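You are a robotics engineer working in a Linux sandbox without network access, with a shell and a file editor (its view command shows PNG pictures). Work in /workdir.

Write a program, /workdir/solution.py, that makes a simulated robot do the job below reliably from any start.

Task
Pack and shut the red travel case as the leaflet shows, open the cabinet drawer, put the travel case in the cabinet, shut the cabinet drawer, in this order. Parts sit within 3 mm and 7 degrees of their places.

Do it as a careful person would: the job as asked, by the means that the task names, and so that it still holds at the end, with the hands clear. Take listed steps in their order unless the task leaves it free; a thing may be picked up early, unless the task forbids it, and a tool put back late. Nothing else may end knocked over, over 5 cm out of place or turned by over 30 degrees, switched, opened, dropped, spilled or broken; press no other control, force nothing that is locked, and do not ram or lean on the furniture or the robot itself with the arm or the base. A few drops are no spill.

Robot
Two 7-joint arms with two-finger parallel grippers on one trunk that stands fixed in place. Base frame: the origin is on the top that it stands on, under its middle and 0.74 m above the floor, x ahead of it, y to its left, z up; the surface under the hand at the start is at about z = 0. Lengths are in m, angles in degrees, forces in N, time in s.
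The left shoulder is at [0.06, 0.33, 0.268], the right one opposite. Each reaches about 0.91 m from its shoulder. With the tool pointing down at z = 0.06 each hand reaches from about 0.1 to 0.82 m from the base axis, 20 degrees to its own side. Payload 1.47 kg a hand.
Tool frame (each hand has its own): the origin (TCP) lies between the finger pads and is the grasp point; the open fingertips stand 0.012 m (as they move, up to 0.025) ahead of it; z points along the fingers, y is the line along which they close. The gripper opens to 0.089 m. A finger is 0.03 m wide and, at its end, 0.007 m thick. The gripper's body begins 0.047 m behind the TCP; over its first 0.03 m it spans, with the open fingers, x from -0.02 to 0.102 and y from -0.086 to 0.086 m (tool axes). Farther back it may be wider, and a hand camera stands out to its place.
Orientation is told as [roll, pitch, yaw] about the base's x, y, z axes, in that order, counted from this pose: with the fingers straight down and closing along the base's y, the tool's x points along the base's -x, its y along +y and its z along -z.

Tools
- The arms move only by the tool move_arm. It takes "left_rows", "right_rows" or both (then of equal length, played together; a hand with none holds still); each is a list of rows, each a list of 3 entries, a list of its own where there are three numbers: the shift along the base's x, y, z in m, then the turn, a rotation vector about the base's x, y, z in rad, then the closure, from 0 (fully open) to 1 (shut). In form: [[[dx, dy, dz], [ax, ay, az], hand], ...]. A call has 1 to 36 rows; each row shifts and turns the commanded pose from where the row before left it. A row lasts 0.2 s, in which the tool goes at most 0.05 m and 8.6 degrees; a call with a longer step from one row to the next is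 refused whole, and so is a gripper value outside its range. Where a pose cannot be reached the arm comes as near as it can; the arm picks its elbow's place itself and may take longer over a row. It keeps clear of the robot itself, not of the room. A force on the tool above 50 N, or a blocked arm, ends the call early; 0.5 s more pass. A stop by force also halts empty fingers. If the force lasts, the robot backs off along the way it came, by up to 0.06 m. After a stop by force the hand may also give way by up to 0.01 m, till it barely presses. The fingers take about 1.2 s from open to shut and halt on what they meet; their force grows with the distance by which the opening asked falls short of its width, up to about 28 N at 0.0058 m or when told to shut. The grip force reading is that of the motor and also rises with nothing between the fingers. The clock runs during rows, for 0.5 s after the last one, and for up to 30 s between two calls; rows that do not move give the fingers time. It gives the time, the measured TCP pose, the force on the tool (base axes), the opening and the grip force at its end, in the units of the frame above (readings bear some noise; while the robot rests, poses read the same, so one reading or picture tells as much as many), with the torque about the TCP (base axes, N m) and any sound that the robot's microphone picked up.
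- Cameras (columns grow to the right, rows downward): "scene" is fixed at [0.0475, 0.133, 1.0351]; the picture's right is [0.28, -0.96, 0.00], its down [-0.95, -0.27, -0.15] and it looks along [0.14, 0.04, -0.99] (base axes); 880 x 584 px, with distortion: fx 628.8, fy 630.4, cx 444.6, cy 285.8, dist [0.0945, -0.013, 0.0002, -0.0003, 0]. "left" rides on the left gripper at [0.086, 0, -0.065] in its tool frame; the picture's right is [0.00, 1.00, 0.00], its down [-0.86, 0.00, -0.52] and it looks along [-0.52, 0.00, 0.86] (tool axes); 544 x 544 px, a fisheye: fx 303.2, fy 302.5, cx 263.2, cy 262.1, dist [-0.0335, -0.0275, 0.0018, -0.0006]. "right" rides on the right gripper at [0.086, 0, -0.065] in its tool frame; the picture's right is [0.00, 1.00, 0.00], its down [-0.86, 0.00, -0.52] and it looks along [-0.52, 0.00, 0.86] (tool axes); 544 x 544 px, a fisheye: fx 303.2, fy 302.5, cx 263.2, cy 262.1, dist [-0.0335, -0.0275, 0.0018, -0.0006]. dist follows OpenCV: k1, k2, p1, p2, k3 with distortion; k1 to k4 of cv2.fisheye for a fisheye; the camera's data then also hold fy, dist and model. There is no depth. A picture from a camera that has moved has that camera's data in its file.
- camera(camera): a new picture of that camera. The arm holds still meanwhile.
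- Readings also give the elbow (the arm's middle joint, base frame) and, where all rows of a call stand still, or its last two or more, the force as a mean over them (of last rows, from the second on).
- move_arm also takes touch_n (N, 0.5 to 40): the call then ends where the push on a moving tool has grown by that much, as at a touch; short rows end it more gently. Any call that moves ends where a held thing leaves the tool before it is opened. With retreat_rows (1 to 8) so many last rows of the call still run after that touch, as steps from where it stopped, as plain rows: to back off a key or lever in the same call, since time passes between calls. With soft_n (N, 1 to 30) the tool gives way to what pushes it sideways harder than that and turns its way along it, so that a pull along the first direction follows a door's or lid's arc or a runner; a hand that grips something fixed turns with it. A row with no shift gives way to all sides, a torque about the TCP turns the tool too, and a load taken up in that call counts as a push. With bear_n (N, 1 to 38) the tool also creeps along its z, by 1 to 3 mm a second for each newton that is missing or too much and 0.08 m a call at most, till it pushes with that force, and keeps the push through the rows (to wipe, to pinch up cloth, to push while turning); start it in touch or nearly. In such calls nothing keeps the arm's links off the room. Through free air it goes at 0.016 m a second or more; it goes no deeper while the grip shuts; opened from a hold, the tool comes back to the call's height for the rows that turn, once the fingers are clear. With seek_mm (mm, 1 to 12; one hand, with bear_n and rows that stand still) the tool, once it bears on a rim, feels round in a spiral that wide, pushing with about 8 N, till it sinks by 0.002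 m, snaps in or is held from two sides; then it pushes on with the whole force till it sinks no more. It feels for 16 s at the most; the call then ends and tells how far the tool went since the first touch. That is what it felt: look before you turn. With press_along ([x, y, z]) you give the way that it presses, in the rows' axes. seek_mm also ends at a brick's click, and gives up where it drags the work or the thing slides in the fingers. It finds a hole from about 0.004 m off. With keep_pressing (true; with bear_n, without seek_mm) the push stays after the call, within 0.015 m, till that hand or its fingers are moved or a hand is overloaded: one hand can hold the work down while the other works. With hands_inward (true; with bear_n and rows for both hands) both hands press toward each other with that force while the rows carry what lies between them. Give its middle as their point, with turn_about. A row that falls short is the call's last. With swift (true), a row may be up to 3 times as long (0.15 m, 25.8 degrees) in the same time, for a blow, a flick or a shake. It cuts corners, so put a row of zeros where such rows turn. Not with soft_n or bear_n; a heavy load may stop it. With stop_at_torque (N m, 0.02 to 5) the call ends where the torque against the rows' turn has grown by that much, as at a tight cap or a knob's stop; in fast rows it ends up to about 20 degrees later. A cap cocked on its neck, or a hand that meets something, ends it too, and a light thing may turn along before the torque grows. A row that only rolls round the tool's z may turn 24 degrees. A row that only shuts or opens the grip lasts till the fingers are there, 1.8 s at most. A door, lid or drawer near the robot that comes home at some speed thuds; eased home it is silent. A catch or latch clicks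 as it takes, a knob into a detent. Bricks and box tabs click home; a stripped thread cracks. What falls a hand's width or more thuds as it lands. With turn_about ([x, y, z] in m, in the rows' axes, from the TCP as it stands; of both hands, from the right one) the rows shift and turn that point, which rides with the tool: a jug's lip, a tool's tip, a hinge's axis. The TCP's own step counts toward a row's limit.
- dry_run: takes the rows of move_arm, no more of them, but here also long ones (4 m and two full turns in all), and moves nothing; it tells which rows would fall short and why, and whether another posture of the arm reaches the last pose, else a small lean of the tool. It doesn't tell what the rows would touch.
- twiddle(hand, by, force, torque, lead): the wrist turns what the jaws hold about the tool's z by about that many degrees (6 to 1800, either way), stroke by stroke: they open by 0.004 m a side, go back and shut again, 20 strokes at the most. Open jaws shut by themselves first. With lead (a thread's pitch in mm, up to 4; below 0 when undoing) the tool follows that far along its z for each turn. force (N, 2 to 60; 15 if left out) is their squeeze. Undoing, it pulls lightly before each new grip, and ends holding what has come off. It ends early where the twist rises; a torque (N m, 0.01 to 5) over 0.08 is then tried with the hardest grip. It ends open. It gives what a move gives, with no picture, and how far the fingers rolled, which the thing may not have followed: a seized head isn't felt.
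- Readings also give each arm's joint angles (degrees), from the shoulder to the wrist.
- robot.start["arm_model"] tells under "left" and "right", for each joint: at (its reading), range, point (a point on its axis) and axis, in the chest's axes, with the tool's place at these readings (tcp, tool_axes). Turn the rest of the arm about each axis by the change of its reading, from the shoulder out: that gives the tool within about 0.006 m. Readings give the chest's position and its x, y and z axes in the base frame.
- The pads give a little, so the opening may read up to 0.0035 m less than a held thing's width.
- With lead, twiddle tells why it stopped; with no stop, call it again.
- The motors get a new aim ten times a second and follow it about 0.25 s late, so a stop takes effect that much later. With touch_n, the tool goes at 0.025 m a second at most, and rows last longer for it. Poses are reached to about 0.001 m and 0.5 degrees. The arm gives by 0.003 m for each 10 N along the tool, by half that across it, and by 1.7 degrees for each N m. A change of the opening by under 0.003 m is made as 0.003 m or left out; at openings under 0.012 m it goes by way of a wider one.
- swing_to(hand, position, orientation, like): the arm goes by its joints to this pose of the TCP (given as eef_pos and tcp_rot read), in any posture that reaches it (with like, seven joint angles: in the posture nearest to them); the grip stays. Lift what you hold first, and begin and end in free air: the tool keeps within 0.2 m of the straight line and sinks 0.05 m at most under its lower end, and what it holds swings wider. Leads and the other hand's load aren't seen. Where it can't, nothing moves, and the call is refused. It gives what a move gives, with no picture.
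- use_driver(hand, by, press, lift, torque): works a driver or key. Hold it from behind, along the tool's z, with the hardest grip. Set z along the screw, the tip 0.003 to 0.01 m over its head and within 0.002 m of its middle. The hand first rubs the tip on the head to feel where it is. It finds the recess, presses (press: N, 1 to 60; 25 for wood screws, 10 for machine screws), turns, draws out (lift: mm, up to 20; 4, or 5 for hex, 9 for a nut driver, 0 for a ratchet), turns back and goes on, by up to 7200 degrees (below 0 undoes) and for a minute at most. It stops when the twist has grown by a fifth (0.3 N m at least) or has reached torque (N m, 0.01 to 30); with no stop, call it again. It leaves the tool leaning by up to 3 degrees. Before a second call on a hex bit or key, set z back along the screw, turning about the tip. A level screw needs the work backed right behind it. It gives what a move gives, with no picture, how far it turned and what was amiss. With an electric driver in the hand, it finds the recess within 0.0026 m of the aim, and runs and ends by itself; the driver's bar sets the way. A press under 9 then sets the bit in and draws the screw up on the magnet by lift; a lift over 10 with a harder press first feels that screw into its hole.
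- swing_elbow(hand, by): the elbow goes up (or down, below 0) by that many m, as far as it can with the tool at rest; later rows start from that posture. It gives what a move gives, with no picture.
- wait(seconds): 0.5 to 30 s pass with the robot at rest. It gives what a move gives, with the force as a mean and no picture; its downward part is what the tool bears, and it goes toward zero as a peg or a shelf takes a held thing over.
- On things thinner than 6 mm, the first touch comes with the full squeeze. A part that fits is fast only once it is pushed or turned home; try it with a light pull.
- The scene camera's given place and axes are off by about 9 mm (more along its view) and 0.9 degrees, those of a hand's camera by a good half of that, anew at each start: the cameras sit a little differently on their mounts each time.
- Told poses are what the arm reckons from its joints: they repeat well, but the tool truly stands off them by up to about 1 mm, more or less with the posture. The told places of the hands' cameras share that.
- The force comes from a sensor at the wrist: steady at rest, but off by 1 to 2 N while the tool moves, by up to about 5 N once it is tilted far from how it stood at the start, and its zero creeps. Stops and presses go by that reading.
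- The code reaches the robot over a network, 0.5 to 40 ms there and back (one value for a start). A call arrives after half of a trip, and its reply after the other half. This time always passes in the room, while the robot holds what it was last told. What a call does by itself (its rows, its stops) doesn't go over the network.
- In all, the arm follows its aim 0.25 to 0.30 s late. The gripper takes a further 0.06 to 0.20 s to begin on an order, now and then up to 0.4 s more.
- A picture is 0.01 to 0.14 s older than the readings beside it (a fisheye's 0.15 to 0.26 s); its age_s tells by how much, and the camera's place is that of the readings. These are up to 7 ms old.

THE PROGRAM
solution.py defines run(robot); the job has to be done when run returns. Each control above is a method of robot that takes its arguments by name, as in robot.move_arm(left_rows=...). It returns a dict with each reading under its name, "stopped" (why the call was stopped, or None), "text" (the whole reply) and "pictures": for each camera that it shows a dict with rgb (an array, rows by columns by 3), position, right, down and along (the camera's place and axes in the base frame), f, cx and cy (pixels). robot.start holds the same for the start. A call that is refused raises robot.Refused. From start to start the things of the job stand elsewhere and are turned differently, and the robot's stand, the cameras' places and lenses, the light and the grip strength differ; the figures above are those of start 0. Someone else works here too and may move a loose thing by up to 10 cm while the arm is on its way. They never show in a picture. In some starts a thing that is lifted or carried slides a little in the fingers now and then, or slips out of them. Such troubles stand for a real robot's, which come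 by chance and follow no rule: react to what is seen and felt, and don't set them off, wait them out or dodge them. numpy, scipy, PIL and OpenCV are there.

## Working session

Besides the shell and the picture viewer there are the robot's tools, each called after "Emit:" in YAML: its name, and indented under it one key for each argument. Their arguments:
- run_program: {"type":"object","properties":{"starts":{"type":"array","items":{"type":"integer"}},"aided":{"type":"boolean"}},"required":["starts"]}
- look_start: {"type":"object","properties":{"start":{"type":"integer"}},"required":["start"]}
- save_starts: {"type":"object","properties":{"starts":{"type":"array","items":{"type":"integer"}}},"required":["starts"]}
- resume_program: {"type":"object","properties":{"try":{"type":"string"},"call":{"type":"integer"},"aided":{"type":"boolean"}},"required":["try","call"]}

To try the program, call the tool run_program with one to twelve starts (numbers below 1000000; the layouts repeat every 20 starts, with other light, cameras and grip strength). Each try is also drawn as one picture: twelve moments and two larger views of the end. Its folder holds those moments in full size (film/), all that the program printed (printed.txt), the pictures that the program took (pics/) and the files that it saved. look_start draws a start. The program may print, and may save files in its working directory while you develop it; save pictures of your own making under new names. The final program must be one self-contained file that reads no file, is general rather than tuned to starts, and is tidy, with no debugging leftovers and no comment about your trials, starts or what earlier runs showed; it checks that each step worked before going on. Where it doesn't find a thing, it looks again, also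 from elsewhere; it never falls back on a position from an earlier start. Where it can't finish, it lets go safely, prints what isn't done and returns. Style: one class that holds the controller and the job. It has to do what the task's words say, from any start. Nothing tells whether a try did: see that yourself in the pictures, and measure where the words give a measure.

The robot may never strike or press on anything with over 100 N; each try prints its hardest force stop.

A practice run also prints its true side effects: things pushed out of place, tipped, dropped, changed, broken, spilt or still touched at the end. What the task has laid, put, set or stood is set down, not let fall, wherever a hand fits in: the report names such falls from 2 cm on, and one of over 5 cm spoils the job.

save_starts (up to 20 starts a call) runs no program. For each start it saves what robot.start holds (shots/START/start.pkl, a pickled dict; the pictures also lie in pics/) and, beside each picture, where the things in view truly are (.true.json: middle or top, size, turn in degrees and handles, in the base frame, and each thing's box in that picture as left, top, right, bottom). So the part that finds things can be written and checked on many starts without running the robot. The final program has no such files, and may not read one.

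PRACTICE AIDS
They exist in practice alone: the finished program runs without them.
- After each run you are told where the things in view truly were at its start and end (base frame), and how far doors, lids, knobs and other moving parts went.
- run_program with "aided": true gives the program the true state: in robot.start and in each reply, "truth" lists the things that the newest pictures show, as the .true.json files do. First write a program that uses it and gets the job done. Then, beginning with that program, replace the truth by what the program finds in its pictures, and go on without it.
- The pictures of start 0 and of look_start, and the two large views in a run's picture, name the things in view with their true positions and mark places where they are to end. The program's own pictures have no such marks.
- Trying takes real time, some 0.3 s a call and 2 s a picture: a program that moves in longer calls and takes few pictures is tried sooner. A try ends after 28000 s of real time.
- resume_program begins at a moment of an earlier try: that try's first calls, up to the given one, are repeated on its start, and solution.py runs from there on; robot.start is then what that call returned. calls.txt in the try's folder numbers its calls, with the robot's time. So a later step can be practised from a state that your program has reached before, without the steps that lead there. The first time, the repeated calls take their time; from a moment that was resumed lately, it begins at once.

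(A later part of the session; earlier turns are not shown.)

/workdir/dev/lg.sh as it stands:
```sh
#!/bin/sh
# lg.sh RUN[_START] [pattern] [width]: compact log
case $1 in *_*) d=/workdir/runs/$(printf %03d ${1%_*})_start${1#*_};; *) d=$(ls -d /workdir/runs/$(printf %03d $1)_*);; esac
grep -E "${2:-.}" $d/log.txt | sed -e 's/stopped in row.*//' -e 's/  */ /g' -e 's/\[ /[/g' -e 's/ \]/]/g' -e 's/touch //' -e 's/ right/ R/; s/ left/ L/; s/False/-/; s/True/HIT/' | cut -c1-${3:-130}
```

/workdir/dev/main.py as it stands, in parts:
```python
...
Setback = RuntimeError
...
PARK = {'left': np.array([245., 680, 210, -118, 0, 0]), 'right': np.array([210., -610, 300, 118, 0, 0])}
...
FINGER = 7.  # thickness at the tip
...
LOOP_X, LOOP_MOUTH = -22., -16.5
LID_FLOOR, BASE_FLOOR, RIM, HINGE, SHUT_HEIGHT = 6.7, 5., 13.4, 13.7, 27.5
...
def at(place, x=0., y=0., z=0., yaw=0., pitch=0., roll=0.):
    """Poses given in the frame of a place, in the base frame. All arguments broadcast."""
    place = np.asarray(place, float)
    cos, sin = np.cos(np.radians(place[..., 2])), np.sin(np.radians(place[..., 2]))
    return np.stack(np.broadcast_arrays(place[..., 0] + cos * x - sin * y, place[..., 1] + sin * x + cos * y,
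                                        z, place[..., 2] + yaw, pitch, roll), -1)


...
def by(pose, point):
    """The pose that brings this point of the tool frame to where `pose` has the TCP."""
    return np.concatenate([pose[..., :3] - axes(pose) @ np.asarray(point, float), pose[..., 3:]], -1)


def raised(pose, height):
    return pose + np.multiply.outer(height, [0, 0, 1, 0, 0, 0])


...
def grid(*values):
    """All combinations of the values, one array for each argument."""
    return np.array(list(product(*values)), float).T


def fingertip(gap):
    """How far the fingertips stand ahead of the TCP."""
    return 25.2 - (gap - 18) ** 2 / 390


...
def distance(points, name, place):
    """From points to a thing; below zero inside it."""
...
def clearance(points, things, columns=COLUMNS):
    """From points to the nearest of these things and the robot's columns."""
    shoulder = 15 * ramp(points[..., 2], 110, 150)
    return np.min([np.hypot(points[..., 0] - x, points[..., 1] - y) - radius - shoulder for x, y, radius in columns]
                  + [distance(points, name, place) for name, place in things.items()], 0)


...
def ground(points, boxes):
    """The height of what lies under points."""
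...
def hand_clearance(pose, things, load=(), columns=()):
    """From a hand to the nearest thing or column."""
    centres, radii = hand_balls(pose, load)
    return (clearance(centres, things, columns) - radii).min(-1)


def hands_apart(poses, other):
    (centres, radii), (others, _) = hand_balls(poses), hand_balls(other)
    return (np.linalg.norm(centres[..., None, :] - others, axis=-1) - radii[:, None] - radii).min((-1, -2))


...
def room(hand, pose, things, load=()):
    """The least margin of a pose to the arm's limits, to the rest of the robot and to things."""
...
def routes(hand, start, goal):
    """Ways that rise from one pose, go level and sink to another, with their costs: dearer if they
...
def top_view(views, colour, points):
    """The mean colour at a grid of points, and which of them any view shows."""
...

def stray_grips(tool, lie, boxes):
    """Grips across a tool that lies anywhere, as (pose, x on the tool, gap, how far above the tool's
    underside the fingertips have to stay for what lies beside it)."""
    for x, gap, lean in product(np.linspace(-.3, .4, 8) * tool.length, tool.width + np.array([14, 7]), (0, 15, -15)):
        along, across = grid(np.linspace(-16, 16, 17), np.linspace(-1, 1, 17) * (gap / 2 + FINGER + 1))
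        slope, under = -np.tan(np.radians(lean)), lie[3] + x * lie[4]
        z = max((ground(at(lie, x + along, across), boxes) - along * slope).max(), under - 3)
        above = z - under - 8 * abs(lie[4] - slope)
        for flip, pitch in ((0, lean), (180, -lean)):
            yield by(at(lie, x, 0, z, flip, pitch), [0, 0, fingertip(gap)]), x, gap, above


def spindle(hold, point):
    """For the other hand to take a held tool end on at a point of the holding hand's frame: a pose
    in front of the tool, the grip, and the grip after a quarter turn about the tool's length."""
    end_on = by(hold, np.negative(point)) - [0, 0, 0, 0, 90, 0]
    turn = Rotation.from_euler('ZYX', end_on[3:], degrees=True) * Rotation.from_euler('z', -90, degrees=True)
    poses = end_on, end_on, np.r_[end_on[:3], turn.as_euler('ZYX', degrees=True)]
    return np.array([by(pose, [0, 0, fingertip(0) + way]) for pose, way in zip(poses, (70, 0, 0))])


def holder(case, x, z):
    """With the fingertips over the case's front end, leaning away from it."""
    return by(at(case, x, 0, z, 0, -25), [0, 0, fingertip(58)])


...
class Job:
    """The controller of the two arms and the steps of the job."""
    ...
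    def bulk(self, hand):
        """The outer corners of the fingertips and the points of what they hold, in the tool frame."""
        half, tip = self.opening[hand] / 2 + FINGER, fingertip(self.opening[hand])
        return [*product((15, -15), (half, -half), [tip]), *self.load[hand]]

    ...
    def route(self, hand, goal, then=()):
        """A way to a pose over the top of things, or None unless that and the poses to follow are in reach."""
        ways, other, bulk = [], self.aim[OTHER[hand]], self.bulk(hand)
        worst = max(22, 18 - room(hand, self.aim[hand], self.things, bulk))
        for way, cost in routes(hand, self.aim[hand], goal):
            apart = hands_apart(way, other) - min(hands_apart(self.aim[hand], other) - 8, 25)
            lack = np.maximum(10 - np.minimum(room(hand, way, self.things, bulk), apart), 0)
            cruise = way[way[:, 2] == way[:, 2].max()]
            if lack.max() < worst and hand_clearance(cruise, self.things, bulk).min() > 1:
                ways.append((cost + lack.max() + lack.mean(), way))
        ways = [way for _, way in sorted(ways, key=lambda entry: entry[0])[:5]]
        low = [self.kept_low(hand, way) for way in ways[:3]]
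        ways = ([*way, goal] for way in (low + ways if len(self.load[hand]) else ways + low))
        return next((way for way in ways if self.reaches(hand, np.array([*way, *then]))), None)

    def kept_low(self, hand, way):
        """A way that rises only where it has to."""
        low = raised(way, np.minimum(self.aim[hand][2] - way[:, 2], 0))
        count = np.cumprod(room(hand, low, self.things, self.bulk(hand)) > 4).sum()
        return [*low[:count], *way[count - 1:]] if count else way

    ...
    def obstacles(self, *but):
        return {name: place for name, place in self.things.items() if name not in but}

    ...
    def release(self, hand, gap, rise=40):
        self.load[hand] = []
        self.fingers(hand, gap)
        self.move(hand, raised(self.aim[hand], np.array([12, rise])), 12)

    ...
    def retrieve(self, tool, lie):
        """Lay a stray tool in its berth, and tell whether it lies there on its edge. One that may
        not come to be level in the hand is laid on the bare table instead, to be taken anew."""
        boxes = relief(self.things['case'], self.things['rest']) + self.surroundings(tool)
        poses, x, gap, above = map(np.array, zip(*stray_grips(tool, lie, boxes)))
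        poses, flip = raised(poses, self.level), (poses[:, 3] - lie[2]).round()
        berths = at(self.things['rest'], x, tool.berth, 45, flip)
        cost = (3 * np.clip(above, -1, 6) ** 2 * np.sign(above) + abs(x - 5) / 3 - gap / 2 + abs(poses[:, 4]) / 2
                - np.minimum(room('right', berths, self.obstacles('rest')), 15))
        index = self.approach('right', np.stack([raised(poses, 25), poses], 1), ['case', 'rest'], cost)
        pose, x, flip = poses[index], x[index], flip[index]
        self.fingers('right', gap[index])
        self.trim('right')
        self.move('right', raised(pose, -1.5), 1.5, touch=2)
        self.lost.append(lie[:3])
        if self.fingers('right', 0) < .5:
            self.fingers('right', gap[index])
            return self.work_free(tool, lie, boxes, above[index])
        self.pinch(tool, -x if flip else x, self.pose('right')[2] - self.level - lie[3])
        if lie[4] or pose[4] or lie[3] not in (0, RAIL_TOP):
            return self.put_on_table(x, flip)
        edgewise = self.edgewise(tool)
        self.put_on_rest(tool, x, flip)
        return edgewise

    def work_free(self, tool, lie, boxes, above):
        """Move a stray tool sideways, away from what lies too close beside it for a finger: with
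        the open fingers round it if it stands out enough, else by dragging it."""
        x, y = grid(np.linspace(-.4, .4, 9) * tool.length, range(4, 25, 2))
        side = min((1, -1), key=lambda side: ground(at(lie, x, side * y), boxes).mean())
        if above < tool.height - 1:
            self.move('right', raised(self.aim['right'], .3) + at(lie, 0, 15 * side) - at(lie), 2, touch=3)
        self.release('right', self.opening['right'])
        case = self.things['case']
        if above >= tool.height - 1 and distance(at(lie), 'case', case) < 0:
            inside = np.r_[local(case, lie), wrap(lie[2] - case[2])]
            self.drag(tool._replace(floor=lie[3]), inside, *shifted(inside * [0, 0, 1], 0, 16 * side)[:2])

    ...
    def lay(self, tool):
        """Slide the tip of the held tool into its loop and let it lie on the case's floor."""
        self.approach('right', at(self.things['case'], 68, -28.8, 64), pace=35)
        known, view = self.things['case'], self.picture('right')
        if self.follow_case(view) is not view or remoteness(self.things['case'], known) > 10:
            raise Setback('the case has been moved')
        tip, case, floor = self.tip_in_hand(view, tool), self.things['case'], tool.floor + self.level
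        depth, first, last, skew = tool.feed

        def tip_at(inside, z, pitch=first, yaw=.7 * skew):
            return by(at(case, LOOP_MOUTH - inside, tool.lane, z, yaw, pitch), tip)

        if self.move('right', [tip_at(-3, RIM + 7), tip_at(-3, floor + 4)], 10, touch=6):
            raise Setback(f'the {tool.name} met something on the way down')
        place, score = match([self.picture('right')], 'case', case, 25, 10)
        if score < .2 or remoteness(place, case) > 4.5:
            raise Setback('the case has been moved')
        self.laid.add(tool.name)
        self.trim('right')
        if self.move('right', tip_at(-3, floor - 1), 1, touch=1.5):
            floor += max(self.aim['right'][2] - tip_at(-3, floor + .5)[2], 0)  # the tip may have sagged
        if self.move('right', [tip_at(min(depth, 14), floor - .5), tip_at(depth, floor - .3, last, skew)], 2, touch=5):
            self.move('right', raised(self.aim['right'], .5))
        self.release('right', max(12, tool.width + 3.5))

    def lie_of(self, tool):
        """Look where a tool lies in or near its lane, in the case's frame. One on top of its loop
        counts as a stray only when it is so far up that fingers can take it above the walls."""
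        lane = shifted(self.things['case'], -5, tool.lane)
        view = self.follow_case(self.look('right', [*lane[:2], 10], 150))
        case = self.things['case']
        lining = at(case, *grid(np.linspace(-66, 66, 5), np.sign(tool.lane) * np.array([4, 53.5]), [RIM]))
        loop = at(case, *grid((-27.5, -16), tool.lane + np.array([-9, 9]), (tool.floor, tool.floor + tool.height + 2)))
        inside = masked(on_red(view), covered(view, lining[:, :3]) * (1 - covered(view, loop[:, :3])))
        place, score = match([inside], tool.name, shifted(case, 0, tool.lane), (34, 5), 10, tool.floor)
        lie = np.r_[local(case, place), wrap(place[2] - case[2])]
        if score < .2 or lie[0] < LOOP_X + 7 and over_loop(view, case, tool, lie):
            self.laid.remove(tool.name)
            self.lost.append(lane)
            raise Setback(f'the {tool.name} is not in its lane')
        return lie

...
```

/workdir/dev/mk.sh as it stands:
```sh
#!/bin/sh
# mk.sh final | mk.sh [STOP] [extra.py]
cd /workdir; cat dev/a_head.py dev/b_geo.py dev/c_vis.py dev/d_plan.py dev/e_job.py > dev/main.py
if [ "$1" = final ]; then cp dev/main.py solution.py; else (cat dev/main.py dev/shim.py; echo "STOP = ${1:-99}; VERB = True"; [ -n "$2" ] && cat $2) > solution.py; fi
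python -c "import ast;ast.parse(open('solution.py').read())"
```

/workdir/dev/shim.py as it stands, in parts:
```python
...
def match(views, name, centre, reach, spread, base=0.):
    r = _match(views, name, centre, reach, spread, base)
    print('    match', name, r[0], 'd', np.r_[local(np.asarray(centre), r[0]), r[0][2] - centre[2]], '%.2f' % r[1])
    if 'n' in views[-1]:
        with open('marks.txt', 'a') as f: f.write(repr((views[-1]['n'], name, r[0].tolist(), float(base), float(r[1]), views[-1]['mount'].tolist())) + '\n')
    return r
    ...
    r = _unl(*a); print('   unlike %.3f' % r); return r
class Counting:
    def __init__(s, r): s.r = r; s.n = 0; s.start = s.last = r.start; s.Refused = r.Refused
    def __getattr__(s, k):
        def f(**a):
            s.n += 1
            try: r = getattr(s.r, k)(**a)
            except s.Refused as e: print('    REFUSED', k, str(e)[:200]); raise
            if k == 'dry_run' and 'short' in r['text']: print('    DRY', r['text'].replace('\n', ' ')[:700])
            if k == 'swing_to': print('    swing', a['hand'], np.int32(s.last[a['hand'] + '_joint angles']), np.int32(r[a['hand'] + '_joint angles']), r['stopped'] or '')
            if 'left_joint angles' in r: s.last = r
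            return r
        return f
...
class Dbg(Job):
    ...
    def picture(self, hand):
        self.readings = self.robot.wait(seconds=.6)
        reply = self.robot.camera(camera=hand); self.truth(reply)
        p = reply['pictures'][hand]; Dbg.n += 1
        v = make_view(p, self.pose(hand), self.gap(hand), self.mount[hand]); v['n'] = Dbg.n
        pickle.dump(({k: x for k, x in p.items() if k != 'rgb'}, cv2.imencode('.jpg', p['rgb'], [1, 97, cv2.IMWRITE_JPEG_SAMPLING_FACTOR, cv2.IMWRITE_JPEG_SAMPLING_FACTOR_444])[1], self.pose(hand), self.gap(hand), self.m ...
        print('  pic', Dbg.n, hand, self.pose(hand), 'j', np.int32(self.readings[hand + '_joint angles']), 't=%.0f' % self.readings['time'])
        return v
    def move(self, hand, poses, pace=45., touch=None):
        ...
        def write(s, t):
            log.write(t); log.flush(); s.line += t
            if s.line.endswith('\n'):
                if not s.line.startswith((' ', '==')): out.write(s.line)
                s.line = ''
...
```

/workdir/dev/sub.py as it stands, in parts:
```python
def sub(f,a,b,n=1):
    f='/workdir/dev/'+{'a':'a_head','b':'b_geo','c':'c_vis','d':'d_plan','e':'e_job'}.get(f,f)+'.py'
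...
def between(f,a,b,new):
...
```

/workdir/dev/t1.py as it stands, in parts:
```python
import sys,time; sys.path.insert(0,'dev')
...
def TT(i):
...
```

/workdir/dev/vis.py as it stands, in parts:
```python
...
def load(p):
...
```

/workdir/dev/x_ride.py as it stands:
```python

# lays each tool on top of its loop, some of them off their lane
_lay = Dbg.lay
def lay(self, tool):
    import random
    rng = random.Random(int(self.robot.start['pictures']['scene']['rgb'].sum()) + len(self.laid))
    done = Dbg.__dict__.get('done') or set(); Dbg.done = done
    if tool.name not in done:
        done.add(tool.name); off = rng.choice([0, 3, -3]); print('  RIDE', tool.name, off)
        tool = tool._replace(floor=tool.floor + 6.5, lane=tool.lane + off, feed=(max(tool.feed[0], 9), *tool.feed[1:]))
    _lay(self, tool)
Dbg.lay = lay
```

Emit:
resume_program:
  try: "105_start144"
  call: 209
  aided: true

```text
start 144: the program ran to its end; ended at 307 s after 2 calls; force stops 0; side effects: mc cabinet was pushed out of place; picture: runs/109_start144/film.png
truly, at the start (base frame, m): travel case middle [0.203, 0.089, 0.007], turned -26.0 degrees; knurled cuticle pusher middle [0.253, -0.087, 0.02], turned -111.0 degrees; brass ear pick middle [0.343, -0.121, 0.02], turned -111.0 degrees; pocket nail file middle [0.283, -0.098, 0.02], turned -111.0 degrees; fingernail clipper middle [0.223, -0.076, 0.021], turned -111.0 degrees; slant tweezers middle [0.373, -0.132, 0.021], turned -111.0 degrees; toenail clipper middle [0.313, -0.11, 0.022], turned -111.0 degrees; cabinet drawer middle [0.438, 0.335, 0.034], slid to 0.0 (shut 0.0, open 0.135); manicure leaflet middle [0.553, -0.102, 0.133], turned -82.0 degrees; one drawer cabinet middle [0.463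, 0.321, 0.046], turned -120.0 degrees; tool rest middle [0.298, -0.104, 0.009], turned -111.0 degrees; travel case lid middle [0.229, 0.141, 0.004], turned to 180.0 degrees (shut 0.0, open 180.0); pocket nail file elastic middle [0.202, 0.136, 0.009], slid to -0.0 (shut 0.0, open 0.004); brass ear pick elastic middle [0.209, 0.151, 0.009], slid to -0.0 (shut 0.0, open 0.004); knurled cuticle pusher elastic middle [0.216, 0.166, 0.009], slid to -0.0 (shut 0.0, open 0.004); fingernail clipper elastic middle [0.191, 0.114, 0.007], slid to -0.0 (shut 0.0, open 0.004)
truly, at the end (base frame, m): travel case middle [0.285, 0.047, 0.007], turned -77.0 degrees; knurled cuticle pusher middle [0.355, 0.082, 0.014], turned -80.0 degrees; brass ear pick middle [0.344, -0.121, 0.02], turned -111.0 degrees; pocket nail file middle [0.284, -0.099, 0.02], turned -111.0 degrees; fingernail clipper middle [0.224, -0.076, 0.021], turned -111.0 degrees; slant tweezers middle [0.374, -0.133, 0.021], turned -111.0 degrees; toenail clipper middle [0.314, -0.11, 0.022], turned -111.0 degrees; cabinet drawer middle [0.453, 0.395, 0.034], slid to 0.0007 (shut 0.0, open 0.135); travel case lid middle [0.341, 0.06, 0.004], turned to 180.0 degrees (shut 0.0, open 180.0); brass ear pick elastic middle [0.336, 0.082, 0.009], slid to -0.0 (shut 0.0, open 0.004); knurled cuticle pusher elastic middle [0.353, 0.086, 0.009], slid to -0.0 (shut 0.0, open 0.004); pocket nail file elastic middle [0.32, 0.078, 0.009], slid to -0.0 (shut 0.0, open 0.004); fingernail clipper elastic middle [0.297, 0.073, 0.007], slid to -0.0 (shut 0.0, open 0.004); slant tweezers elastic middle [0.281, 0.069, 0.007], slid to -0.0 (shut 0.0, open 0.004); toenail clipper elastic middle [0.265, 0.065, 0.008], slid to -0.0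 (shut 0.0, open 0.004); tool rest middle [0.299, -0.104, 0.009], turned -111.0 degrees
truly, parts that move: cabinet drawer slides from 0 (shut) to 135 (open) mm: 0 at the start, 0 to 0.7 on the way, 0.7 at the end; travel case lid turns from 0 (shut) to 180 (open) degrees: 180 at the start, 180 to 180 on the way, 180 at the end; pocket nail file elastic slides from 0 (shut) to 4 (open) mm: -0 at the start, -0 to -0 on the way, -0 at the end; brass ear pick elastic slides from 0 (shut) to 4 (open) mm: -0 at the start, -0 to -0 on the way, -0 at the end; knurled cuticle pusher elastic slides from 0 (shut) to 4 (open) mm: -0 at the start, -0 to -0 on the way, -0 at the end; fingernail clipper elastic slides from 0 (shut) to 4 (open) mm: -0 at the start, -0 to -0 on the way, -0 at the end; slant tweezers elastic slides from 0 (shut) to 4 (open) mm: -0 at the start, -0 to -0 on the way, -0 at the end; toenail clipper elastic slides from 0 (shut) to 4 (open) mm: -0 at the start, -0 to -0 on the way, -0 at the end
[[ 289.3  151.    84.9  -77.3  -25.     0. ]
 [ 287.   178.8   84.9  -80.4  -23.7    0. ]
 [ 284.7  206.7   84.9  -82.9  -22.4    0. ]
 [ 282.3  234.5   84.9  -84.8  -21.1    0. ]
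 [ 280.   262.4   84.9  -86.1  -19.7    0. ]
 [ 277.7  290.2   84.9  -86.7  -18.4    0. ]
 [ 275.3  318.    84.9  -87.   -17.1    0. ]
 [ 273.   345.9   84.9  -86.9  -15.8    0. ]
 [ 270.7  373.7   84.9  -86.9  -14.5    0. ]
 [ 268.3  401.6   84.9  -87.1  -13.2    0. ]
 [ 266.   429.4   84.9  -87.7  -11.8    0. ]
 [ 263.7  457.3   84.9  -88.9  -10.5    0. ]
 [ 261.3  485.1   84.9  -90.7   -9.2    0. ]
 [ 259.   512.9   84.9  -93.1   -7.9    0. ]
 [ 256.7  540.8   84.9  -96.1   -6.6    0. ]
 [ 254.3  568.6   84.9  -99.7   -5.3    0. ]
 [ 252.   596.5   84.9 -103.7   -3.9    0. ]
 [ 249.7  624.3   84.9 -108.1   -2.6    0. ]
 [ 247.3  652.2   84.9 -112.9   -1.3    0. ]
 [ 245.   680.    84.9 -118.     0.     0. ]
 [ 245.   680.   210.  -118.     0.     0. ]]
time: 307.3
left_eef_pos: [0.2463, 0.6788, 0.2128]
left_tcp_rot: [0.0, 0.0, -118.2]
left_ft_force: [0.2, 0.1, -0.2]
left_wrist_torque: [-0.04, 0.01, 0.0]
left_finger_gap: 0.0576
left_grasp_force: 0.1
left_joint angles: [-55.3, -13.2, -6.2, 133.4, -1.7, 59.8, 1.3]
left_elbow: [0.0458, 0.32, 0.5651]
right_eef_pos: [0.3495, 0.0496, 0.059]
right_tcp_rot: [0.3, 0.0, -167.3]
right_ft_force: [0.1, -0.6, -0.2]
right_wrist_torque: [0.09, 0.01, -0.02]
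right_finger_gap: 0.0
right_grasp_force: 19.3
right_joint angles: [62.7, 17.0, -10.0, 126.3, 4.4, 37.3, 36.9]
right_elbow: [0.1301, -0.2142, 0.5329]
left joints allow a turn about the tool's z of: [180.0, -180.0]
chest position: [-0.0, 0.0, 0.2678]
chest axes: [[1.0, 0.0001, 0.0], [-0.0001, 1.0, 0.0], [0.0, 0.0, 1.0]]
Done.
```

```bash
cd /workdir && cat > dev/t29.py <<'E'
exec(open('dev/t1.py').read())
import pickle
np.set_printoptions(precision=0)
d=pickle.load(open('runs/105_start144/v029.pkl','rb')); th=d[-2]
j=Job.__new__(Job); j.things=th; j.load={'left':[],'right':[]}; j.opening={'left':58,'right':0}
hand='left'
away=by(holder(np.array([311.3, 53.5, -77.3]),-72,25),[0,0,45])
j.aim={'left':away,'right':np.array([349.6,49.6,59,-167.3,0,.3])}; j.reaches=lambda *a: True
out=[];other=j.aim['right'];bulk=j.bulk('left')
for way,cost in routes(hand,away,PARK['left']):
    apart = hands_apart(way, other) - min(hands_apart(away, other) - 8, 25)
    r=room(hand, way, th, bulk); lack = np.maximum(10 - np.minimum(r, apart), 0)
    out.append((cost+lack.max()+lack.mean(),cost,way[:,2].max(),r.min(),apart.min(),hand_clearance(way,th,bulk).min(),hand_clearance(way,{'c':0} and {'cabinet':th['cabinet']},bulk).min()))
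for o in sorted(out)[:10]: print(np.round(o,1).tolist())
print(hands_apart(away,other))
E
python dev/t29.py
```

```text
[5.4, 3.1, 84.9, 7.9, 14.9, 7.9, 7.9]
[6.5, 0.0, 210.0, 9.8, 3.8, 58.1, 58.1]
[6.8, 0.4, 225.0, 9.7, 3.8, 58.1, 58.1]
[7.3, 0.9, 245.0, 9.6, 3.8, 58.1, 58.1]
[8.2, 1.8, 280.0, 9.5, 3.8, 58.1, 58.1]
[8.6, 1.9, 134.9, 10.7, 3.8, 19.5, 19.5]
[9.4, 3.0, 330.0, 9.5, 3.8, 58.1, 58.1]
[9.8, 3.3, 210.0, 18.2, 3.8, 58.1, 58.1]
[10.1, 3.7, 225.0, 18.0, 3.8, 58.1, 58.1]
[10.6, 4.2, 245.0, 17.9, 3.8, 58.1, 58.1]
39.872014963463315
```

```bash
cd /workdir && python - <<'E'
exec(open('dev/sub.py').read())
sub('b','''                  + [distance(points, name, place) for name, place in things.items()], 0)''','''                  + [distance(points, name, place) for name, place in things.items()], 0, initial=1e3)''')
sub('e','''                ways.append((cost + lack.max() + lack.mean(), way))''','''                ways.append((cost + lack.max() + lack.mean() + self.crowding(hand, cruise).max(), way))''')
sub('e','''    def kept_low(self, hand, way):''','''    def crowding(self, hand, poses):
        """How much poses lack of a wide berth round the tall things, whose corners may jut in between them."""
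        return np.maximum(28 - hand_clearance(poses, self.obstacles('case', 'shut case', 'rest'), self.bulk(hand)), 0)

    def kept_low(self, hand, way):''')
sub('e','''        count = np.cumprod(room(hand, low, self.things, self.bulk(hand)) > 4).sum()''','''        count = np.cumprod((room(hand, low, self.things, self.bulk(hand)) > 4) & (self.crowding(hand, low) < 8)).sum()''')
E
cat dev/sub.py
```

```text
def sub(f,a,b,n=1):
    f='/workdir/dev/'+{'a':'a_head','b':'b_geo','c':'c_vis','d':'d_plan','e':'e_job'}.get(f,f)+'.py'
    s=open(f).read(); assert a in s,(f,a); assert n==0 or s.count(a)==1,('many',f,a); open(f,'w').write(s.replace(a,b))
def between(f,a,b,new):
    f='/workdir/dev/'+{'a':'a_head','b':'b_geo','c':'c_vis','d':'d_plan','e':'e_job'}.get(f,f)+'.py'
    s=open(f).read(); i=s.index(a); j=s.index(b,i+1) if b else len(s); open(f,'w').write(s[:i]+new+s[j:])
```

```bash
cd /workdir && cat dev/c_vis.py
```

```text
# ------------------------------------------------------------------------------------- vision

def colours(rgb):
    """How much each pixel has of the colours of the things, balanced on the grey table."""
    image = cv2.GaussianBlur(rgb.astype(np.float32), (0, 0), .7) + 1
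    darkest, brightest = image.min(2), image.max(2)
    grey = (darkest > .62 * brightest) & (darkest > 60)
    red, green, blue = np.moveaxis(image / (np.median(image[grey], 0) if grey.any() else 150), 2, 0)
    warm, yellow = np.log(red / green), np.log(green / blue)
    brass = ramp(yellow, .6, .9) * ramp(warm, .55, .4)
    return {'green': green,
            'warm': ramp(warm, .1, .25),
            'red': ramp(warm, .3, .6) * ramp(yellow, .35, .15),
            'pink': ramp(warm, .08, .3) * ramp(yellow, .35, .15),
            'orange': ramp(warm, .3, .55) * ramp(yellow, .12, .35),
            'brass': brass,
            'golden': ramp(yellow - warm, .15, .4),
            'brown': ramp(warm + yellow, 0, .1) * ramp(warm, .6, .45) * ramp(green, .65, .5),
            'blue': ramp(yellow, -.15, -.35),
            'black': ramp(warm, .6, .3) * ramp(green, .55, .4),
            'lit': ramp(np.maximum(green, blue), .15, .3),
            'light': np.maximum(ramp(np.maximum(green, blue), .3, .55), brass)}


def make_view(picture, pose, gap, mount):
    """A hand's picture with its colours and the part of it that the gripper leaves free."""
    frame = Rotation.from_matrix([picture['right'], picture['down'], picture['along']]).as_matrix()
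    view = {**picture, **colours(picture['rgb']), 'origin': 1000 * np.array(picture['position']),
            'frame': frame, 'mount': mount}
    rows, columns = np.indices(picture['rgb'].shape[:2])
    view['seen'] = np.float32((np.hypot(columns - picture['cx'], rows - picture['cy']) < 295) & (rows < 440))
    tip, inner = fingertip(gap) + 3, gap / 2 - 2 if gap > 15 else -2  # a narrow gap lies in deep shade
    section = [(inner, tip), (inner + 13, tip), (inner + 22, tip - 35), (85, -47), (inner, -47)]
    for side in (1, -1):
        finger = [[x, side * y, z] for x in (-17, 17) for y, z in section]
        view['seen'] *= 1 - covered(view, pose[:3] + finger @ axes(pose).T)
    return view


def covered(view, corners):
    """The pixels that a body with these corners covers."""
    return cv2.fillConvexPoly(0 * view['seen'], cv2.convexHull(np.int32(project(view, corners))), 1)


def masked(view, keep):
    return {**view, 'seen': view['seen'] * keep}


def on_red(view):
    """A view in which whatever is neither the case's lining nor dark counts as a tool's colour."""
    return {**view, **dict.fromkeys(('light', 'blue'), view['lit'] * (1 - view['red']))}


def project(view, points):
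    """Fisheye pixels of points; the view's mount corrects the camera's told place and axes."""
    turn = Rotation.from_rotvec(np.radians(view['mount'][3:])).as_matrix()
    x, y, z = np.moveaxis(((points - view['origin']) @ view['frame'].T - view['mount'][:3]) @ turn, -1, 0)
    radius = np.hypot(x, y) + 1e-9
    angle = np.minimum(np.arctan2(radius, z), 1.3)
    scale = angle * np.polyval([*view['dist'][::-1], 1], angle ** 2) / radius
    return np.stack([view['f'] * x * scale + view['cx'], view['fy'] * y * scale + view['cy']], -1)


def top_view(views, colour, points):
    """The mean colour at a grid of points, and which of them any view shows."""
    total = count = 0
    for view in views:
        pixels = project(view, points).astype(np.float32)
        seen = cv2.remap(view['seen'], pixels, None, cv2.INTER_LINEAR)
        total = total + seen * cv2.remap(view[colour].astype(np.float32), pixels, None, cv2.INTER_LINEAR)
        count = count + seen
    return total / np.maximum(count, 1), np.minimum(count, 1)


def stencils(polygons, rim, cell, radius):
    """Weights over the inside of polygons and over a rim round them."""
    inside = np.zeros((8 * radius + 4,) * 2, np.uint8)
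    cv2.fillPoly(inside, [np.int32(np.round(16 * (4 * (p / cell + radius) + 1.5))) for p in polygons], 1, shift=4)
    near = cv2.distanceTransform(1 - inside, cv2.DIST_L2, 5) <= 4 * rim / cell
    masks = [cv2.resize(np.float32(mask), None, fx=.25, fy=.25, interpolation=cv2.INTER_AREA)
             for mask in (inside, near & (inside == 0))]
    return [mask / max(mask.sum(), 1) for mask in masks]


def search(views, layers, centre, reach, yaws, cell, base):
    """The place on a grid round a centre at which the layers of a pattern fit best, and its score."""
    radius = int(max(np.linalg.norm(np.vstack(layer.polygons), axis=1).max() + layer.rim
                     for layer in layers) / cell) + 2
    far_x, far_y = np.broadcast_to(np.int32(np.divide(reach, cell)), 2)
    y, x = cell * np.mgrid[-far_y - radius:far_y + radius + 1, -far_x - radius:far_x + radius + 1]
    parts = []
    for colour, height, polygons, weight, rim in layers:
        image, seen = top_view(views, colour, at(centre, x, y, base + height)[..., :3])
        if colour == 'light':  # a light tool can't be told from the bare table behind it
            telling = 1 - cv2.morphologyEx(image, cv2.MORPH_OPEN, np.ones((int(8 / cell) * 2 + 1,) * 2))
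            image, seen = image * telling, seen * telling
        inside, around = stencils(polygons, rim, cell, radius)
        if rim:
            parts += [(2 * image - seen, weight * inside), (image, -weight * around)]
        else:
            parts += [(image, weight * inside)]
    scores = []
    for yaw in yaws:
        turn = cv2.getRotationMatrix2D((radius, radius), -float(yaw), 1)
        scores.append(sum(cv2.matchTemplate(image, cv2.warpAffine(weights, turn, weights.shape), cv2.TM_CCORR)
                          for image, weights in parts))
    k, row, column = np.unravel_index(np.argmax(scores), np.shape(scores))
    return shifted(centre, cell * (column - far_x), cell * (row - far_y), yaws[k]), scores[k][row, column]


def match(views, name, centre, reach, spread, base=0.):
    """Where a thing is within a reach and a spread of yaw from a place, and how well it fits (up to 1)."""
    cell, layers = PATTERNS[name]
    place, _ = search(views, layers, centre, reach, np.arange(-spread, spread + 1, 5), 4 * cell, base)
    for _ in range(2):
        rough = place
        place, score = search(views, layers, rough, 6 * cell, np.arange(-5, 5.1, .5) if spread else [0], cell, base)
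        if abs(np.array(local(rough, place))).max() < 5.5 * cell:
            break
    return place, score


def silhouette(view, stations, place):
    """Pixels and pixel normals of a thing's outline as the camera sees it."""
    x, y, nx, ny, low, high = stations.T
    foot, top, along, outside = project(view, np.array([
        at(place, x, y, low), at(place, x, y, high), at(place, x - ny, y + nx, high),
        at(place, x + nx, y + ny, high)])[..., :3])
    normals = unit((along - top)[:, ::-1] * [-1, 1])
    normals *= np.sign(dot(outside - top, normals))[:, None]
    return np.where((dot(foot - top, normals) > 0)[:, None], foot, top), normals


def trace(view, name, place, span):
    """The edges that a view shows within a span of pixels from a thing's outline."""
    colour, stations = EDGES[name]
    pixels, normals = silhouette(view, stations, place)
    offsets = np.arange(-span, span + .1, .25)
    lines = (pixels[:, None] + offsets[:, None] * normals[:, None]).T[::-1]
    fall = -4 * gaussian_filter1d(map_coordinates(view[colour], lines, order=1), 2, axis=0, order=1)
    best = fall.argmax(0)
    clear = (map_coordinates(view['seen'], lines, order=1).min(0) > .9) & (fall.max(0) > .05)
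    clear &= (best > 0) & (best < len(offsets) - 1)
    return stations[clear], (pixels + offsets[best, None] * normals)[clear], normals[clear]


def solve(views, traces, place, mount, freedom, scale):
    """The place and, as far as it is free, the camera's mount that fit traced edges; and the misfit."""
    def misfits(values):
        trial = mount + freedom * values[3:] * [5, 5, 5, .5, .5, .5]
        return np.concatenate([dot(silhouette({**view, 'mount': trial}, stations, place + values[:3])[0] - marks,
                                   normals) for view, (stations, marks, normals) in zip(views, traces)]
                              + [values * np.r_[.01, .01, .01, np.full(6, .3)]])

    result = least_squares(misfits, np.zeros(9), loss='cauchy', f_scale=scale, max_nfev=10 * len(views))
    return (place + result.x[:3], mount + freedom * result.x[3:] * [5, 5, 5, .5, .5, .5],
            np.median(abs(result.fun)))


def fit(view, name, place, freedom=0):
    """Refine a place on a thing's edges. Gives it with the traced edges, or None if they don't fit."""
    mount = view['mount']
    for span in (12, 6, 3, 2):
        edges = trace({**view, 'mount': mount}, name, place, span)
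        if len(edges[0]) < 20:
            return None
        place, mount, misfit = solve([view], [edges], place, mount, freedom, max(.5, span / 5))
    return (place, edges) if misfit < .8 else None


def portrait(view, tool, places):
    """The shades on a tool that lies on the rest, and how far its blue reaches if it is blue."""
    x, y = grid(np.arange(-tool.length / 2 - 2, tool.length / 2 + 6, .5), np.linspace(-.6, .6, 5))
    points = at(places[..., None, :], x, y * np.interp(x, *np.array(tool.profile).T), RAIL_TOP + 2)
    pixels = project(view, points[..., :3]).T[::-1]
    green, blue = (map_coordinates(view[colour], pixels, order=1).T for colour in ('green', 'blue'))
    return np.stack([np.log(green) * (abs(x) < tool.length / 2 - 3), blue], -1)


def unlikeness(view, tool, place, first):
    """How much a tool differs from its first portrait, at the best small shift from a place."""
    places = shifted(place, *grid(np.arange(-3, 3.1, .25), np.arange(-.8, .9, .2), np.arange(-1, 1.1, .5)))
    return np.sqrt(((portrait(view, tool, places) - first) ** 2).sum(-1).mean(-1)).min()


def over_loop(view, case, tool, lie):
    """Whether a tool that lies so in the case is on top of its dark loop instead of under it."""
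    middle = np.clip(lie[1] + (LOOP_X - lie[0]) * np.tan(np.radians(lie[2])) - tool.lane, -4.5, 4.5) + tool.lane
    x, y = np.meshgrid(LOOP_X + np.arange(-2.5, 3), middle + np.arange(-1, 2))
    return top_view([view], 'light', at(case, x, y, tool.floor + tool.height)[..., :3])[0].mean() > .45


def hidden(view, place, x0, x1, y0, y1, low, high):
    """The pixels that a box covers."""
    corners, mask = rectangle(x0, x1, y0, y1), 0 * view['seen']
    x, y = np.linspace(corners, np.roll(corners, -1, 0), 12).T.reshape(2, -1)
    for z in np.linspace(low, high, 4):
        cv2.fillPoly(mask, [np.int32(project(view, at(place, x, y, z)[:, :3]).round())], 1)
    return mask


def oddities(view, case, rest, known):
    """A view in which 'light' is whatever belongs neither to the table, the case or the rest, nor
    to the known boxes. On the bare table, steel shows only by its edges."""
    board, inner = (hidden(view, rest, -x, x, -60 - x, 60 + x, 0, 6) for x in (43, 37))
    shell = hidden(view, case, -72, 72, -60, 60, 0, RIM)
    lining = sum(hidden(view, case, -65, 65, 5.5 * side, 52 * side, RIM, RIM) for side in (1, -1))
    free = view['seen'] * (1 - np.max([hidden(view, *box) for box in known], 0))
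    table = free * (1 - board) * (1 - shell)
    image = np.log(view['rgb'] + 8.)
    detail = abs(cv2.GaussianBlur(image, (0, 0), 1.2) - cv2.GaussianBlur(image, (0, 0), 2.5)).max(2)
    grain = np.median(detail[table > 0])
    edges = np.float32(cv2.erode(table, np.ones((5, 5))) * ramp(detail, 2 * grain + .002, 3 * grain + .01))
    disc = partial(cv2.getStructuringElement, cv2.MORPH_ELLIPSE)
    light = table * cv2.erode(cv2.dilate(edges, disc((15, 15))), disc((21, 21)))
    light += inner * np.maximum(view['brass'], view['light'] * (1 - view['brown'])) + lining * (1 - view['red'])
    return {**view, 'seen': free * np.minimum(table + inner + lining, 1), 'light': light}


def find_stray(views, tool, centre, reach, boxes, things):
    """The best fit of a tool to the oddities round a place, as (x, y, yaw, z, rise), and its score."""
    across, heights = np.arange(-reach - 45, reach + 46), np.arange(2, 33, 2)
    points = np.stack(np.meshgrid(centre[0] + across, centre[1] + across, heights, indexing='ij'), -1)
    evidence = 0
    for view in views:
        odd, seen = top_view([view], 'light', points.reshape(len(across), -1, 3))
        evidence += (odd - .3 * seen).reshape(points.shape[:3]) / len(views)
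    evidence[clearance(points[..., 0, :], things) < 30] = -1
    x = np.linspace(-.47, .47, 16) * tool.length
    half, ends = np.interp(x, *np.array(tool.profile).T), tool.length / 2 + np.array([4, 8])
    inside = np.r_[x, x], np.r_[half, -half] / 2
    outside = np.r_[x, x, ends, ends, -ends, -ends], np.r_[half + 3, -half - 3, np.zeros(8)]

    def evidence_at(lies, x, y):
        samples = at(lies[:, None], x / np.hypot(1, lies[:, 4:]), y, lies[:, 3:4] + x * lies[:, 4:] + tool.height / 2)
        return map_coordinates(evidence, ((samples[..., :3] - points[0, 0, 0]) / [1, 1, 2]).T, order=1, mode='nearest')

    chance = np.random.default_rng(0)
    odds = np.maximum(evidence.ravel(), 1e-3) ** 2
    places = np.c_[chance.choice(points.reshape(-1, 3), 20000, p=odds / odds.sum())[:, :2],
                   chance.uniform([centre[2] - 90, -10], [centre[2] + 90, 10], (20000, 2))]
    for spread in np.geomspace(4, .4, 7):
        lies = np.c_[places[:, :3], *settled(places, tool.length, boxes)]
        scores = evidence_at(lies, *inside).mean(0) - evidence_at(lies, *outside).clip(0).mean(0)
        best = places[np.argsort(-scores)[:100]]
        places = np.vstack([best, best.repeat(30, 0) + chance.normal(0, spread, (3000, 4))])
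        places[:, 3] = np.clip(places[:, 3], -10, 10)
    return lies[scores.argmax()], scores.max()
```

```bash
cd /workdir && python - <<'E'
exec(open('dev/sub.py').read())
between('d','def stray_grips','def spindle','''def stray_grips(tool, lie, boxes):
    """Grips across a tool that lies anywhere, as (pose, x on the tool, gap, room between the tool and the
    nearer finger, how far above the tool's underside the fingertips have to stay for what lies beside it)."""
    sideways = (7, 0), (3.5, 0), (3.5, 2), (3.5, -2)
    for x, (slack, y), lean in product(np.linspace(-.3, .4, 8) * tool.length, sideways, (0, 15, -15)):
        gap, slope, under = tool.width + 2 * slack, -np.tan(np.radians(lean)), lie[3] + x * lie[4]
        along, across = grid(np.linspace(-16, 16, 17), np.linspace(-1, 1, 17) * (gap / 2 + FINGER + 1))
        z = max((ground(at(lie, x + along, y + across), boxes) - along * slope).max(), under - 3)
        above = z - under - 8 * abs(lie[4] - slope)
        for flip, pitch in ((0, lean), (180, -lean)):
            yield by(at(lie, x, y, z, flip, pitch), [0, 0, fingertip(gap)]), x, gap, slack - abs(y), above


''')
sub('e','poses, x, gap, above = map(np.array, zip(*stray_grips(tool, lie, boxes)))','poses, x, gap, slack, above = map(np.array, zip(*stray_grips(tool, lie, boxes)))')
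sub('e','abs(x - 5) / 3 - gap / 2 + abs(poses[:, 4]) / 2','abs(x - 5) / 3 - slack + abs(poses[:, 4]) / 2')
sub('e','''        """Look where a tool lies in or near its lane, in the case's frame. One on top of its loop
        counts as a stray only when it is so far up that fingers can take it above the walls."""''','''        """Look where a tool lies in or near its lane, in the case's frame. One on top of its loop is a stray."""''')
sub('e','if score < .2 or lie[0] < LOOP_X + 7 and over_loop(view, case, tool, lie):','if score < .2 or over_loop(view, case, tool, lie):')
sub('e',"raised(self.aim['right'], .3) + at(lie, 0, 15 * side)","raised(self.aim['right'], 1) + at(lie, 0, 15 * side)")
sub('e','''            self.move('right', raised(self.aim['right'], .5))
        self.release('right', max(12, tool.width + 3.5))''','''            self.move('right', raised(self.aim['right'], .5))
        view = self.picture('right')
        if over_loop(view, match([view], 'case', case, 25, 10)[0], tool, [LOOP_X, tool.lane, 0]):
            self.laid.remove(tool.name)
            self.move('right', [tip_at(-3, floor + 1), tip_at(-3, RIM + 12)], 4)
            raise Setback(f'the {tool.name} has gone over its loop')
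        self.release('right', max(12, tool.width + 3.5))''')
s=open('dev/shim.py').read()
if '_over = ' not in s:
    s=s.replace('class Counting:','''_over = over_loop
def over_loop(view, case, tool, lie):
    r = _over(view, case, tool, lie)
    if isinstance(lie, list):
        x, y = np.meshgrid(np.arange(-13, -31, -1.), tool.lane + np.arange(-1, 2))
        print('    profile', tool.name[:8], ''.join(str(int(9.9 * v)) for v in top_view([view], 'light', at(case, x, y, tool.floor + tool.height)[..., :3])[0].mean(0)), r)
        return r and not NOCHECK
    return r
NOCHECK = False
class Counting:''')
    open('dev/shim.py','w').write(s)
E
dev/mk.sh 12 dev/x_ride.py
```

```text
(no output)
```

Emit:
run_program:
  starts: [144,153]
  aided: true

```text
start 144: the program ran to its end; ended at 1044 s after 775 calls; force stops 0; side effects: none; picture: runs/110_start144/film.png
truly, at the start (base frame, m): travel case middle [0.203, 0.089, 0.007], turned -26.0 degrees; knurled cuticle pusher middle [0.253, -0.087, 0.02], turned -111.0 degrees; brass ear pick middle [0.343, -0.121, 0.02], turned -111.0 degrees; pocket nail file middle [0.283, -0.098, 0.02], turned -111.0 degrees; fingernail clipper middle [0.223, -0.076, 0.021], turned -111.0 degrees; slant tweezers middle [0.373, -0.132, 0.021], turned -111.0 degrees; toenail clipper middle [0.313, -0.11, 0.022], turned -111.0 degrees; cabinet drawer middle [0.438, 0.335, 0.034], slid to 0.0 (shut 0.0, open 0.135); manicure leaflet middle [0.553, -0.102, 0.133], turned -82.0 degrees; one drawer cabinet middle [0.463, 0.321, 0.046], turned -120.0 degrees; tool rest middle [0.298, -0.104, 0.009], turned -111.0 degrees; travel case lid middle [0.229, 0.141, 0.004], turned to 180.0 degrees (shut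 0.0, open 180.0); pocket nail file elastic middle [0.202, 0.136, 0.009], slid to -0.0 (shut 0.0, open 0.004); brass ear pick elastic middle [0.209, 0.151, 0.009], slid to -0.0 (shut 0.0, open 0.004); knurled cuticle pusher elastic middle [0.216, 0.166, 0.009], slid to -0.0 (shut 0.0, open 0.004); fingernail clipper elastic middle [0.191, 0.114, 0.007], slid to -0.0 (shut 0.0, open 0.004)
truly, at the end (base frame, m): travel case middle [0.284, 0.047, 0.007], turned -81.0 degrees; knurled cuticle pusher middle [0.354, 0.081, 0.009], turned -81.0 degrees; brass ear pick middle [0.337, 0.077, 0.009], turned -80.0 degrees; pocket nail file middle [0.322, 0.075, 0.009], turned -78.0 degrees; fingernail clipper middle [0.297, 0.07, 0.008], turned -81.0 degrees; slant tweezers middle [0.281, 0.067, 0.007], turned -81.0 degrees; toenail clipper middle [0.265, 0.065, 0.009], turned -81.0 degrees; cabinet drawer middle [0.438, 0.335, 0.034], slid to 0.0 (shut 0.0, open 0.135); toenail clipper elastic middle [0.265, 0.066, 0.008], slid to 0.0003 (shut 0.0, open 0.004); slant tweezers elastic middle [0.281, 0.069, 0.008], slid to 0.0004 (shut 0.0, open 0.004); fingernail clipper elastic middle [0.297, 0.071, 0.008], slid to 0.0003 (shut 0.0, open 0.004); pocket nail file elastic middle [0.321, 0.075, 0.009], slid to 0.0003 (shut 0.0, open 0.004); travel case lid middle [0.341, 0.056, 0.004], turned to 180.0 degrees (shut 0.0, open 180.0); brass ear pick elastic middle [0.337, 0.078, 0.009], slid to 0.0003 (shut 0.0, open 0.004); knurled cuticle pusher elastic middle [0.354, 0.081, 0.009], slid to 0.0003 (shut 0.0, open 0.004); tool rest middle [0.3, -0.104, 0.009], turned -111.0 degrees
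truly, parts that move: cabinet drawer slides from 0 (shut) to 135 (open) mm: 0 at the start, 0 to 0 on the way, 0 at the end; travel case lid turns from 0 (shut) to 180 (open) degrees: 180 at the start, 179.9 to 181 on the way, 180 at the end; pocket nail file elastic slides from 0 (shut) to 4 (open) mm: -0 at the start, -0 to 0.3 on the way, 0.3 at the end; brass ear pick elastic slides from 0 (shut) to 4 (open) mm: -0 at the start, -0 to 0.3 on the way, 0.3 at the end; knurled cuticle pusher elastic slides from 0 (shut) to 4 (open) mm: -0 at the start, -0 to 0.3 on the way, 0.3 at the end; fingernail clipper elastic slides from 0 (shut) to 4 (open) mm: -0 at the start, -0 to 0.4 on the way, 0.3 at the end; toenail clipper elastic slides from 0 (shut) to 4 (open) mm: -0 at the start, -0 to 0.4 on the way, 0.3 at the end; slant tweezers elastic slides from 0 (shut) to 4 (open) mm: -0 at the start, -0 to 0.5 on the way, 0.4 at the end
make room to work: the right arm stopped: stopped in row 15 (right hand): the held thing left the tool; the commanded pose is now the measured one
pack the cuticle pusher: the cuticle pusher has gone over its loop
pack the ear pick: the ear pick has gone over its loop
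pack the nail file: the nail file has gone over its loop
pack the fingernail clipper: the fingernail clipper has gone over its loop
pack the toenail clipper: the toenail clipper has gone over its loop
pack the tweezers: the tweezers has gone over its loop
Done.

start 153: the program ran to its end; ended at 987 s after 718 calls; force stops 0; side effects: none; picture: runs/110_start153/film.png
truly, at the start (base frame, m): travel case middle [0.217, -0.016, 0.007], turned 0.0 degrees; knurled cuticle pusher middle [0.36, -0.211, 0.02], turned -95.0 degrees; brass ear pick middle [0.456, -0.22, 0.02], turned -95.0 degrees; pocket nail file middle [0.392, -0.214, 0.02], turned -95.0 degrees; fingernail clipper middle [0.328, -0.208, 0.021], turned -95.0 degrees; slant tweezers middle [0.488, -0.222, 0.021], turned -95.0 degrees; toenail clipper middle [0.424, -0.217, 0.022], turned -95.0 degrees; cabinet drawer middle [0.388, 0.283, 0.034], slid to 0.0 (shut 0.0, open 0.135); manicure leaflet middle [0.643, -0.111, 0.133], turned -95.0 degrees; tool rest middle [0.408, -0.215, 0.009], turned -95.0 degrees; one drawer cabinet middle [0.416, 0.288, 0.046], turned -80.0 degrees; toenail clipper elastic middle [0.195, -0.032, 0.008], slid to -0.0 (shut 0.0, open 0.004); slant tweezers elastic middle [0.195, -0.015, 0.007], slid to -0.0 (shut 0.0, open 0.004); fingernail clipper elastic middle [0.195, 0.001, 0.007], slid to -0.0 (shut 0.0, open 0.004); travel case lid middle [0.217, 0.042, 0.004], turned to 180.0 degrees (shut 0.0, open 180.0); pocket nail file elastic middle [0.195, 0.025, 0.009], slid to -0.0 (shut 0.0, open 0.004)
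truly, at the end (base frame, m): travel case middle [0.341, 0.013, 0.007], turned -134.0 degrees; knurled cuticle pusher middle [0.41, -0.024, 0.009], turned -134.0 degrees; brass ear pick middle [0.396, -0.013, 0.009], turned -138.0 degrees; pocket nail file middle [0.386, -0.001, 0.009], turned -131.0 degrees; fingernail clipper middle [0.367, 0.016, 0.008], turned -134.0 degrees; slant tweezers middle [0.356, 0.028, 0.007], turned -134.0 degrees; toenail clipper middle [0.343, 0.039, 0.009], turned -134.0 degrees; cabinet drawer middle [0.388, 0.283, 0.034], slid to 0.0 (shut 0.0, open 0.135); toenail clipper elastic middle [0.345, 0.039, 0.008], slid to 0.0003 (shut 0.0, open 0.004); slant tweezers elastic middle [0.357, 0.028, 0.008], slid to 0.0004 (shut 0.0, open 0.004); fingernail clipper elastic middle [0.368, 0.017, 0.008], slid to 0.0003 (shut 0.0, open 0.004); pocket nail file elastic middle [0.386, -0.001, 0.009], slid to 0.0003 (shut 0.0, open 0.004); brass ear pick elastic middle [0.397, -0.012, 0.009], slid to 0.0003 (shut 0.0, open 0.004); travel case lid middle [0.382, -0.028, 0.004], turned to 180.0 degrees (shut 0.0, open 180.0); knurled cuticle pusher elastic middle [0.409, -0.024, 0.009], slid to 0.0003 (shut 0.0, open 0.004); one drawer cabinet middle [0.416, 0.288, 0.046], turned -80.0 degrees
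truly, parts that move: cabinet drawer slides from 0 (shut) to 135 (open) mm: 0 at the start, 0 to 0 on the way, 0 at the end; toenail clipper elastic slides from 0 (shut) to 4 (open) mm: -0 at the start, -0 to 0.4 on the way, 0.3 at the end; slant tweezers elastic slides from 0 (shut) to 4 (open) mm: -0 at the start, -0 to 0.5 on the way, 0.4 at the end; fingernail clipper elastic slides from 0 (shut) to 4 (open) mm: -0 at the start, -0 to 0.4 on the way, 0.3 at the end; travel case lid turns from 0 (shut) to 180 (open) degrees: 180 at the start, 180 to 181 on the way, 180 at the end; pocket nail file elastic slides from 0 (shut) to 4 (open) mm: -0 at the start, -0 to 0.3 on the way, 0.3 at the end; knurled cuticle pusher elastic slides from 0 (shut) to 4 (open) mm: -0 at the start, -0 to 0.3 on the way, 0.3 at the end; brass ear pick elastic slides from 0 (shut) to 4 (open) mm: -0 at the start, -0 to 1.6 on the way, 0.3 at the end
pack the cuticle pusher: the cuticle pusher has gone over its loop
pack the ear pick: the ear pick has gone over its loop
pack the nail file: the nail file has gone over its loop
pack the fingernail clipper: the fingernail clipper has gone over its loop
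pack the toenail clipper: the toenail clipper has gone over its loop
pack the tweezers: the tweezers has gone over its loop
Done.
```

```bash
cd /workdir && for s in 144 153; do dev/lg.sh 110_$s 'profile' ; done
```

```text
 profile cuticle 999999999999999999 HIT
 profile cuticle 876661000000001899 -
 profile ear pick 997766655555555469 HIT
 profile ear pick 665640000000000366 -
 profile nail fil 999999999999999999 HIT
 profile nail fil 999950000000000999 -
 profile fingerna 999999999999992000 HIT
 profile fingerna 999999500000000000 -
 profile toenail 999999999999900000 HIT
 profile toenail 999990000000000000 -
 profile tweezers 999999999999999000 HIT
 profile tweezers 999990000000000000 -
 profile cuticle 999989999999999999 HIT
 profile cuticle 656600000000000899 -
 profile ear pick 666666666666666668 HIT
 profile ear pick 999900000000000000 -
 profile nail fil 999999999999999999 HIT
 profile nail fil 999910000000000776 -
 profile fingerna 999999999999600000 HIT
 profile fingerna 999997000000000000 -
 profile toenail 999999999997000000 HIT
 profile toenail 999970000000000000 -
 profile tweezers 788999999999999970 HIT
 profile tweezers 889800000000000000 -
```

```bash
cd /workdir && python - <<'E'
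exec(open('dev/sub.py').read())
sub('c','[0].mean() > .45','[0].mean() > .4')
E
dev/mk.sh
```

```text
(no output)
```

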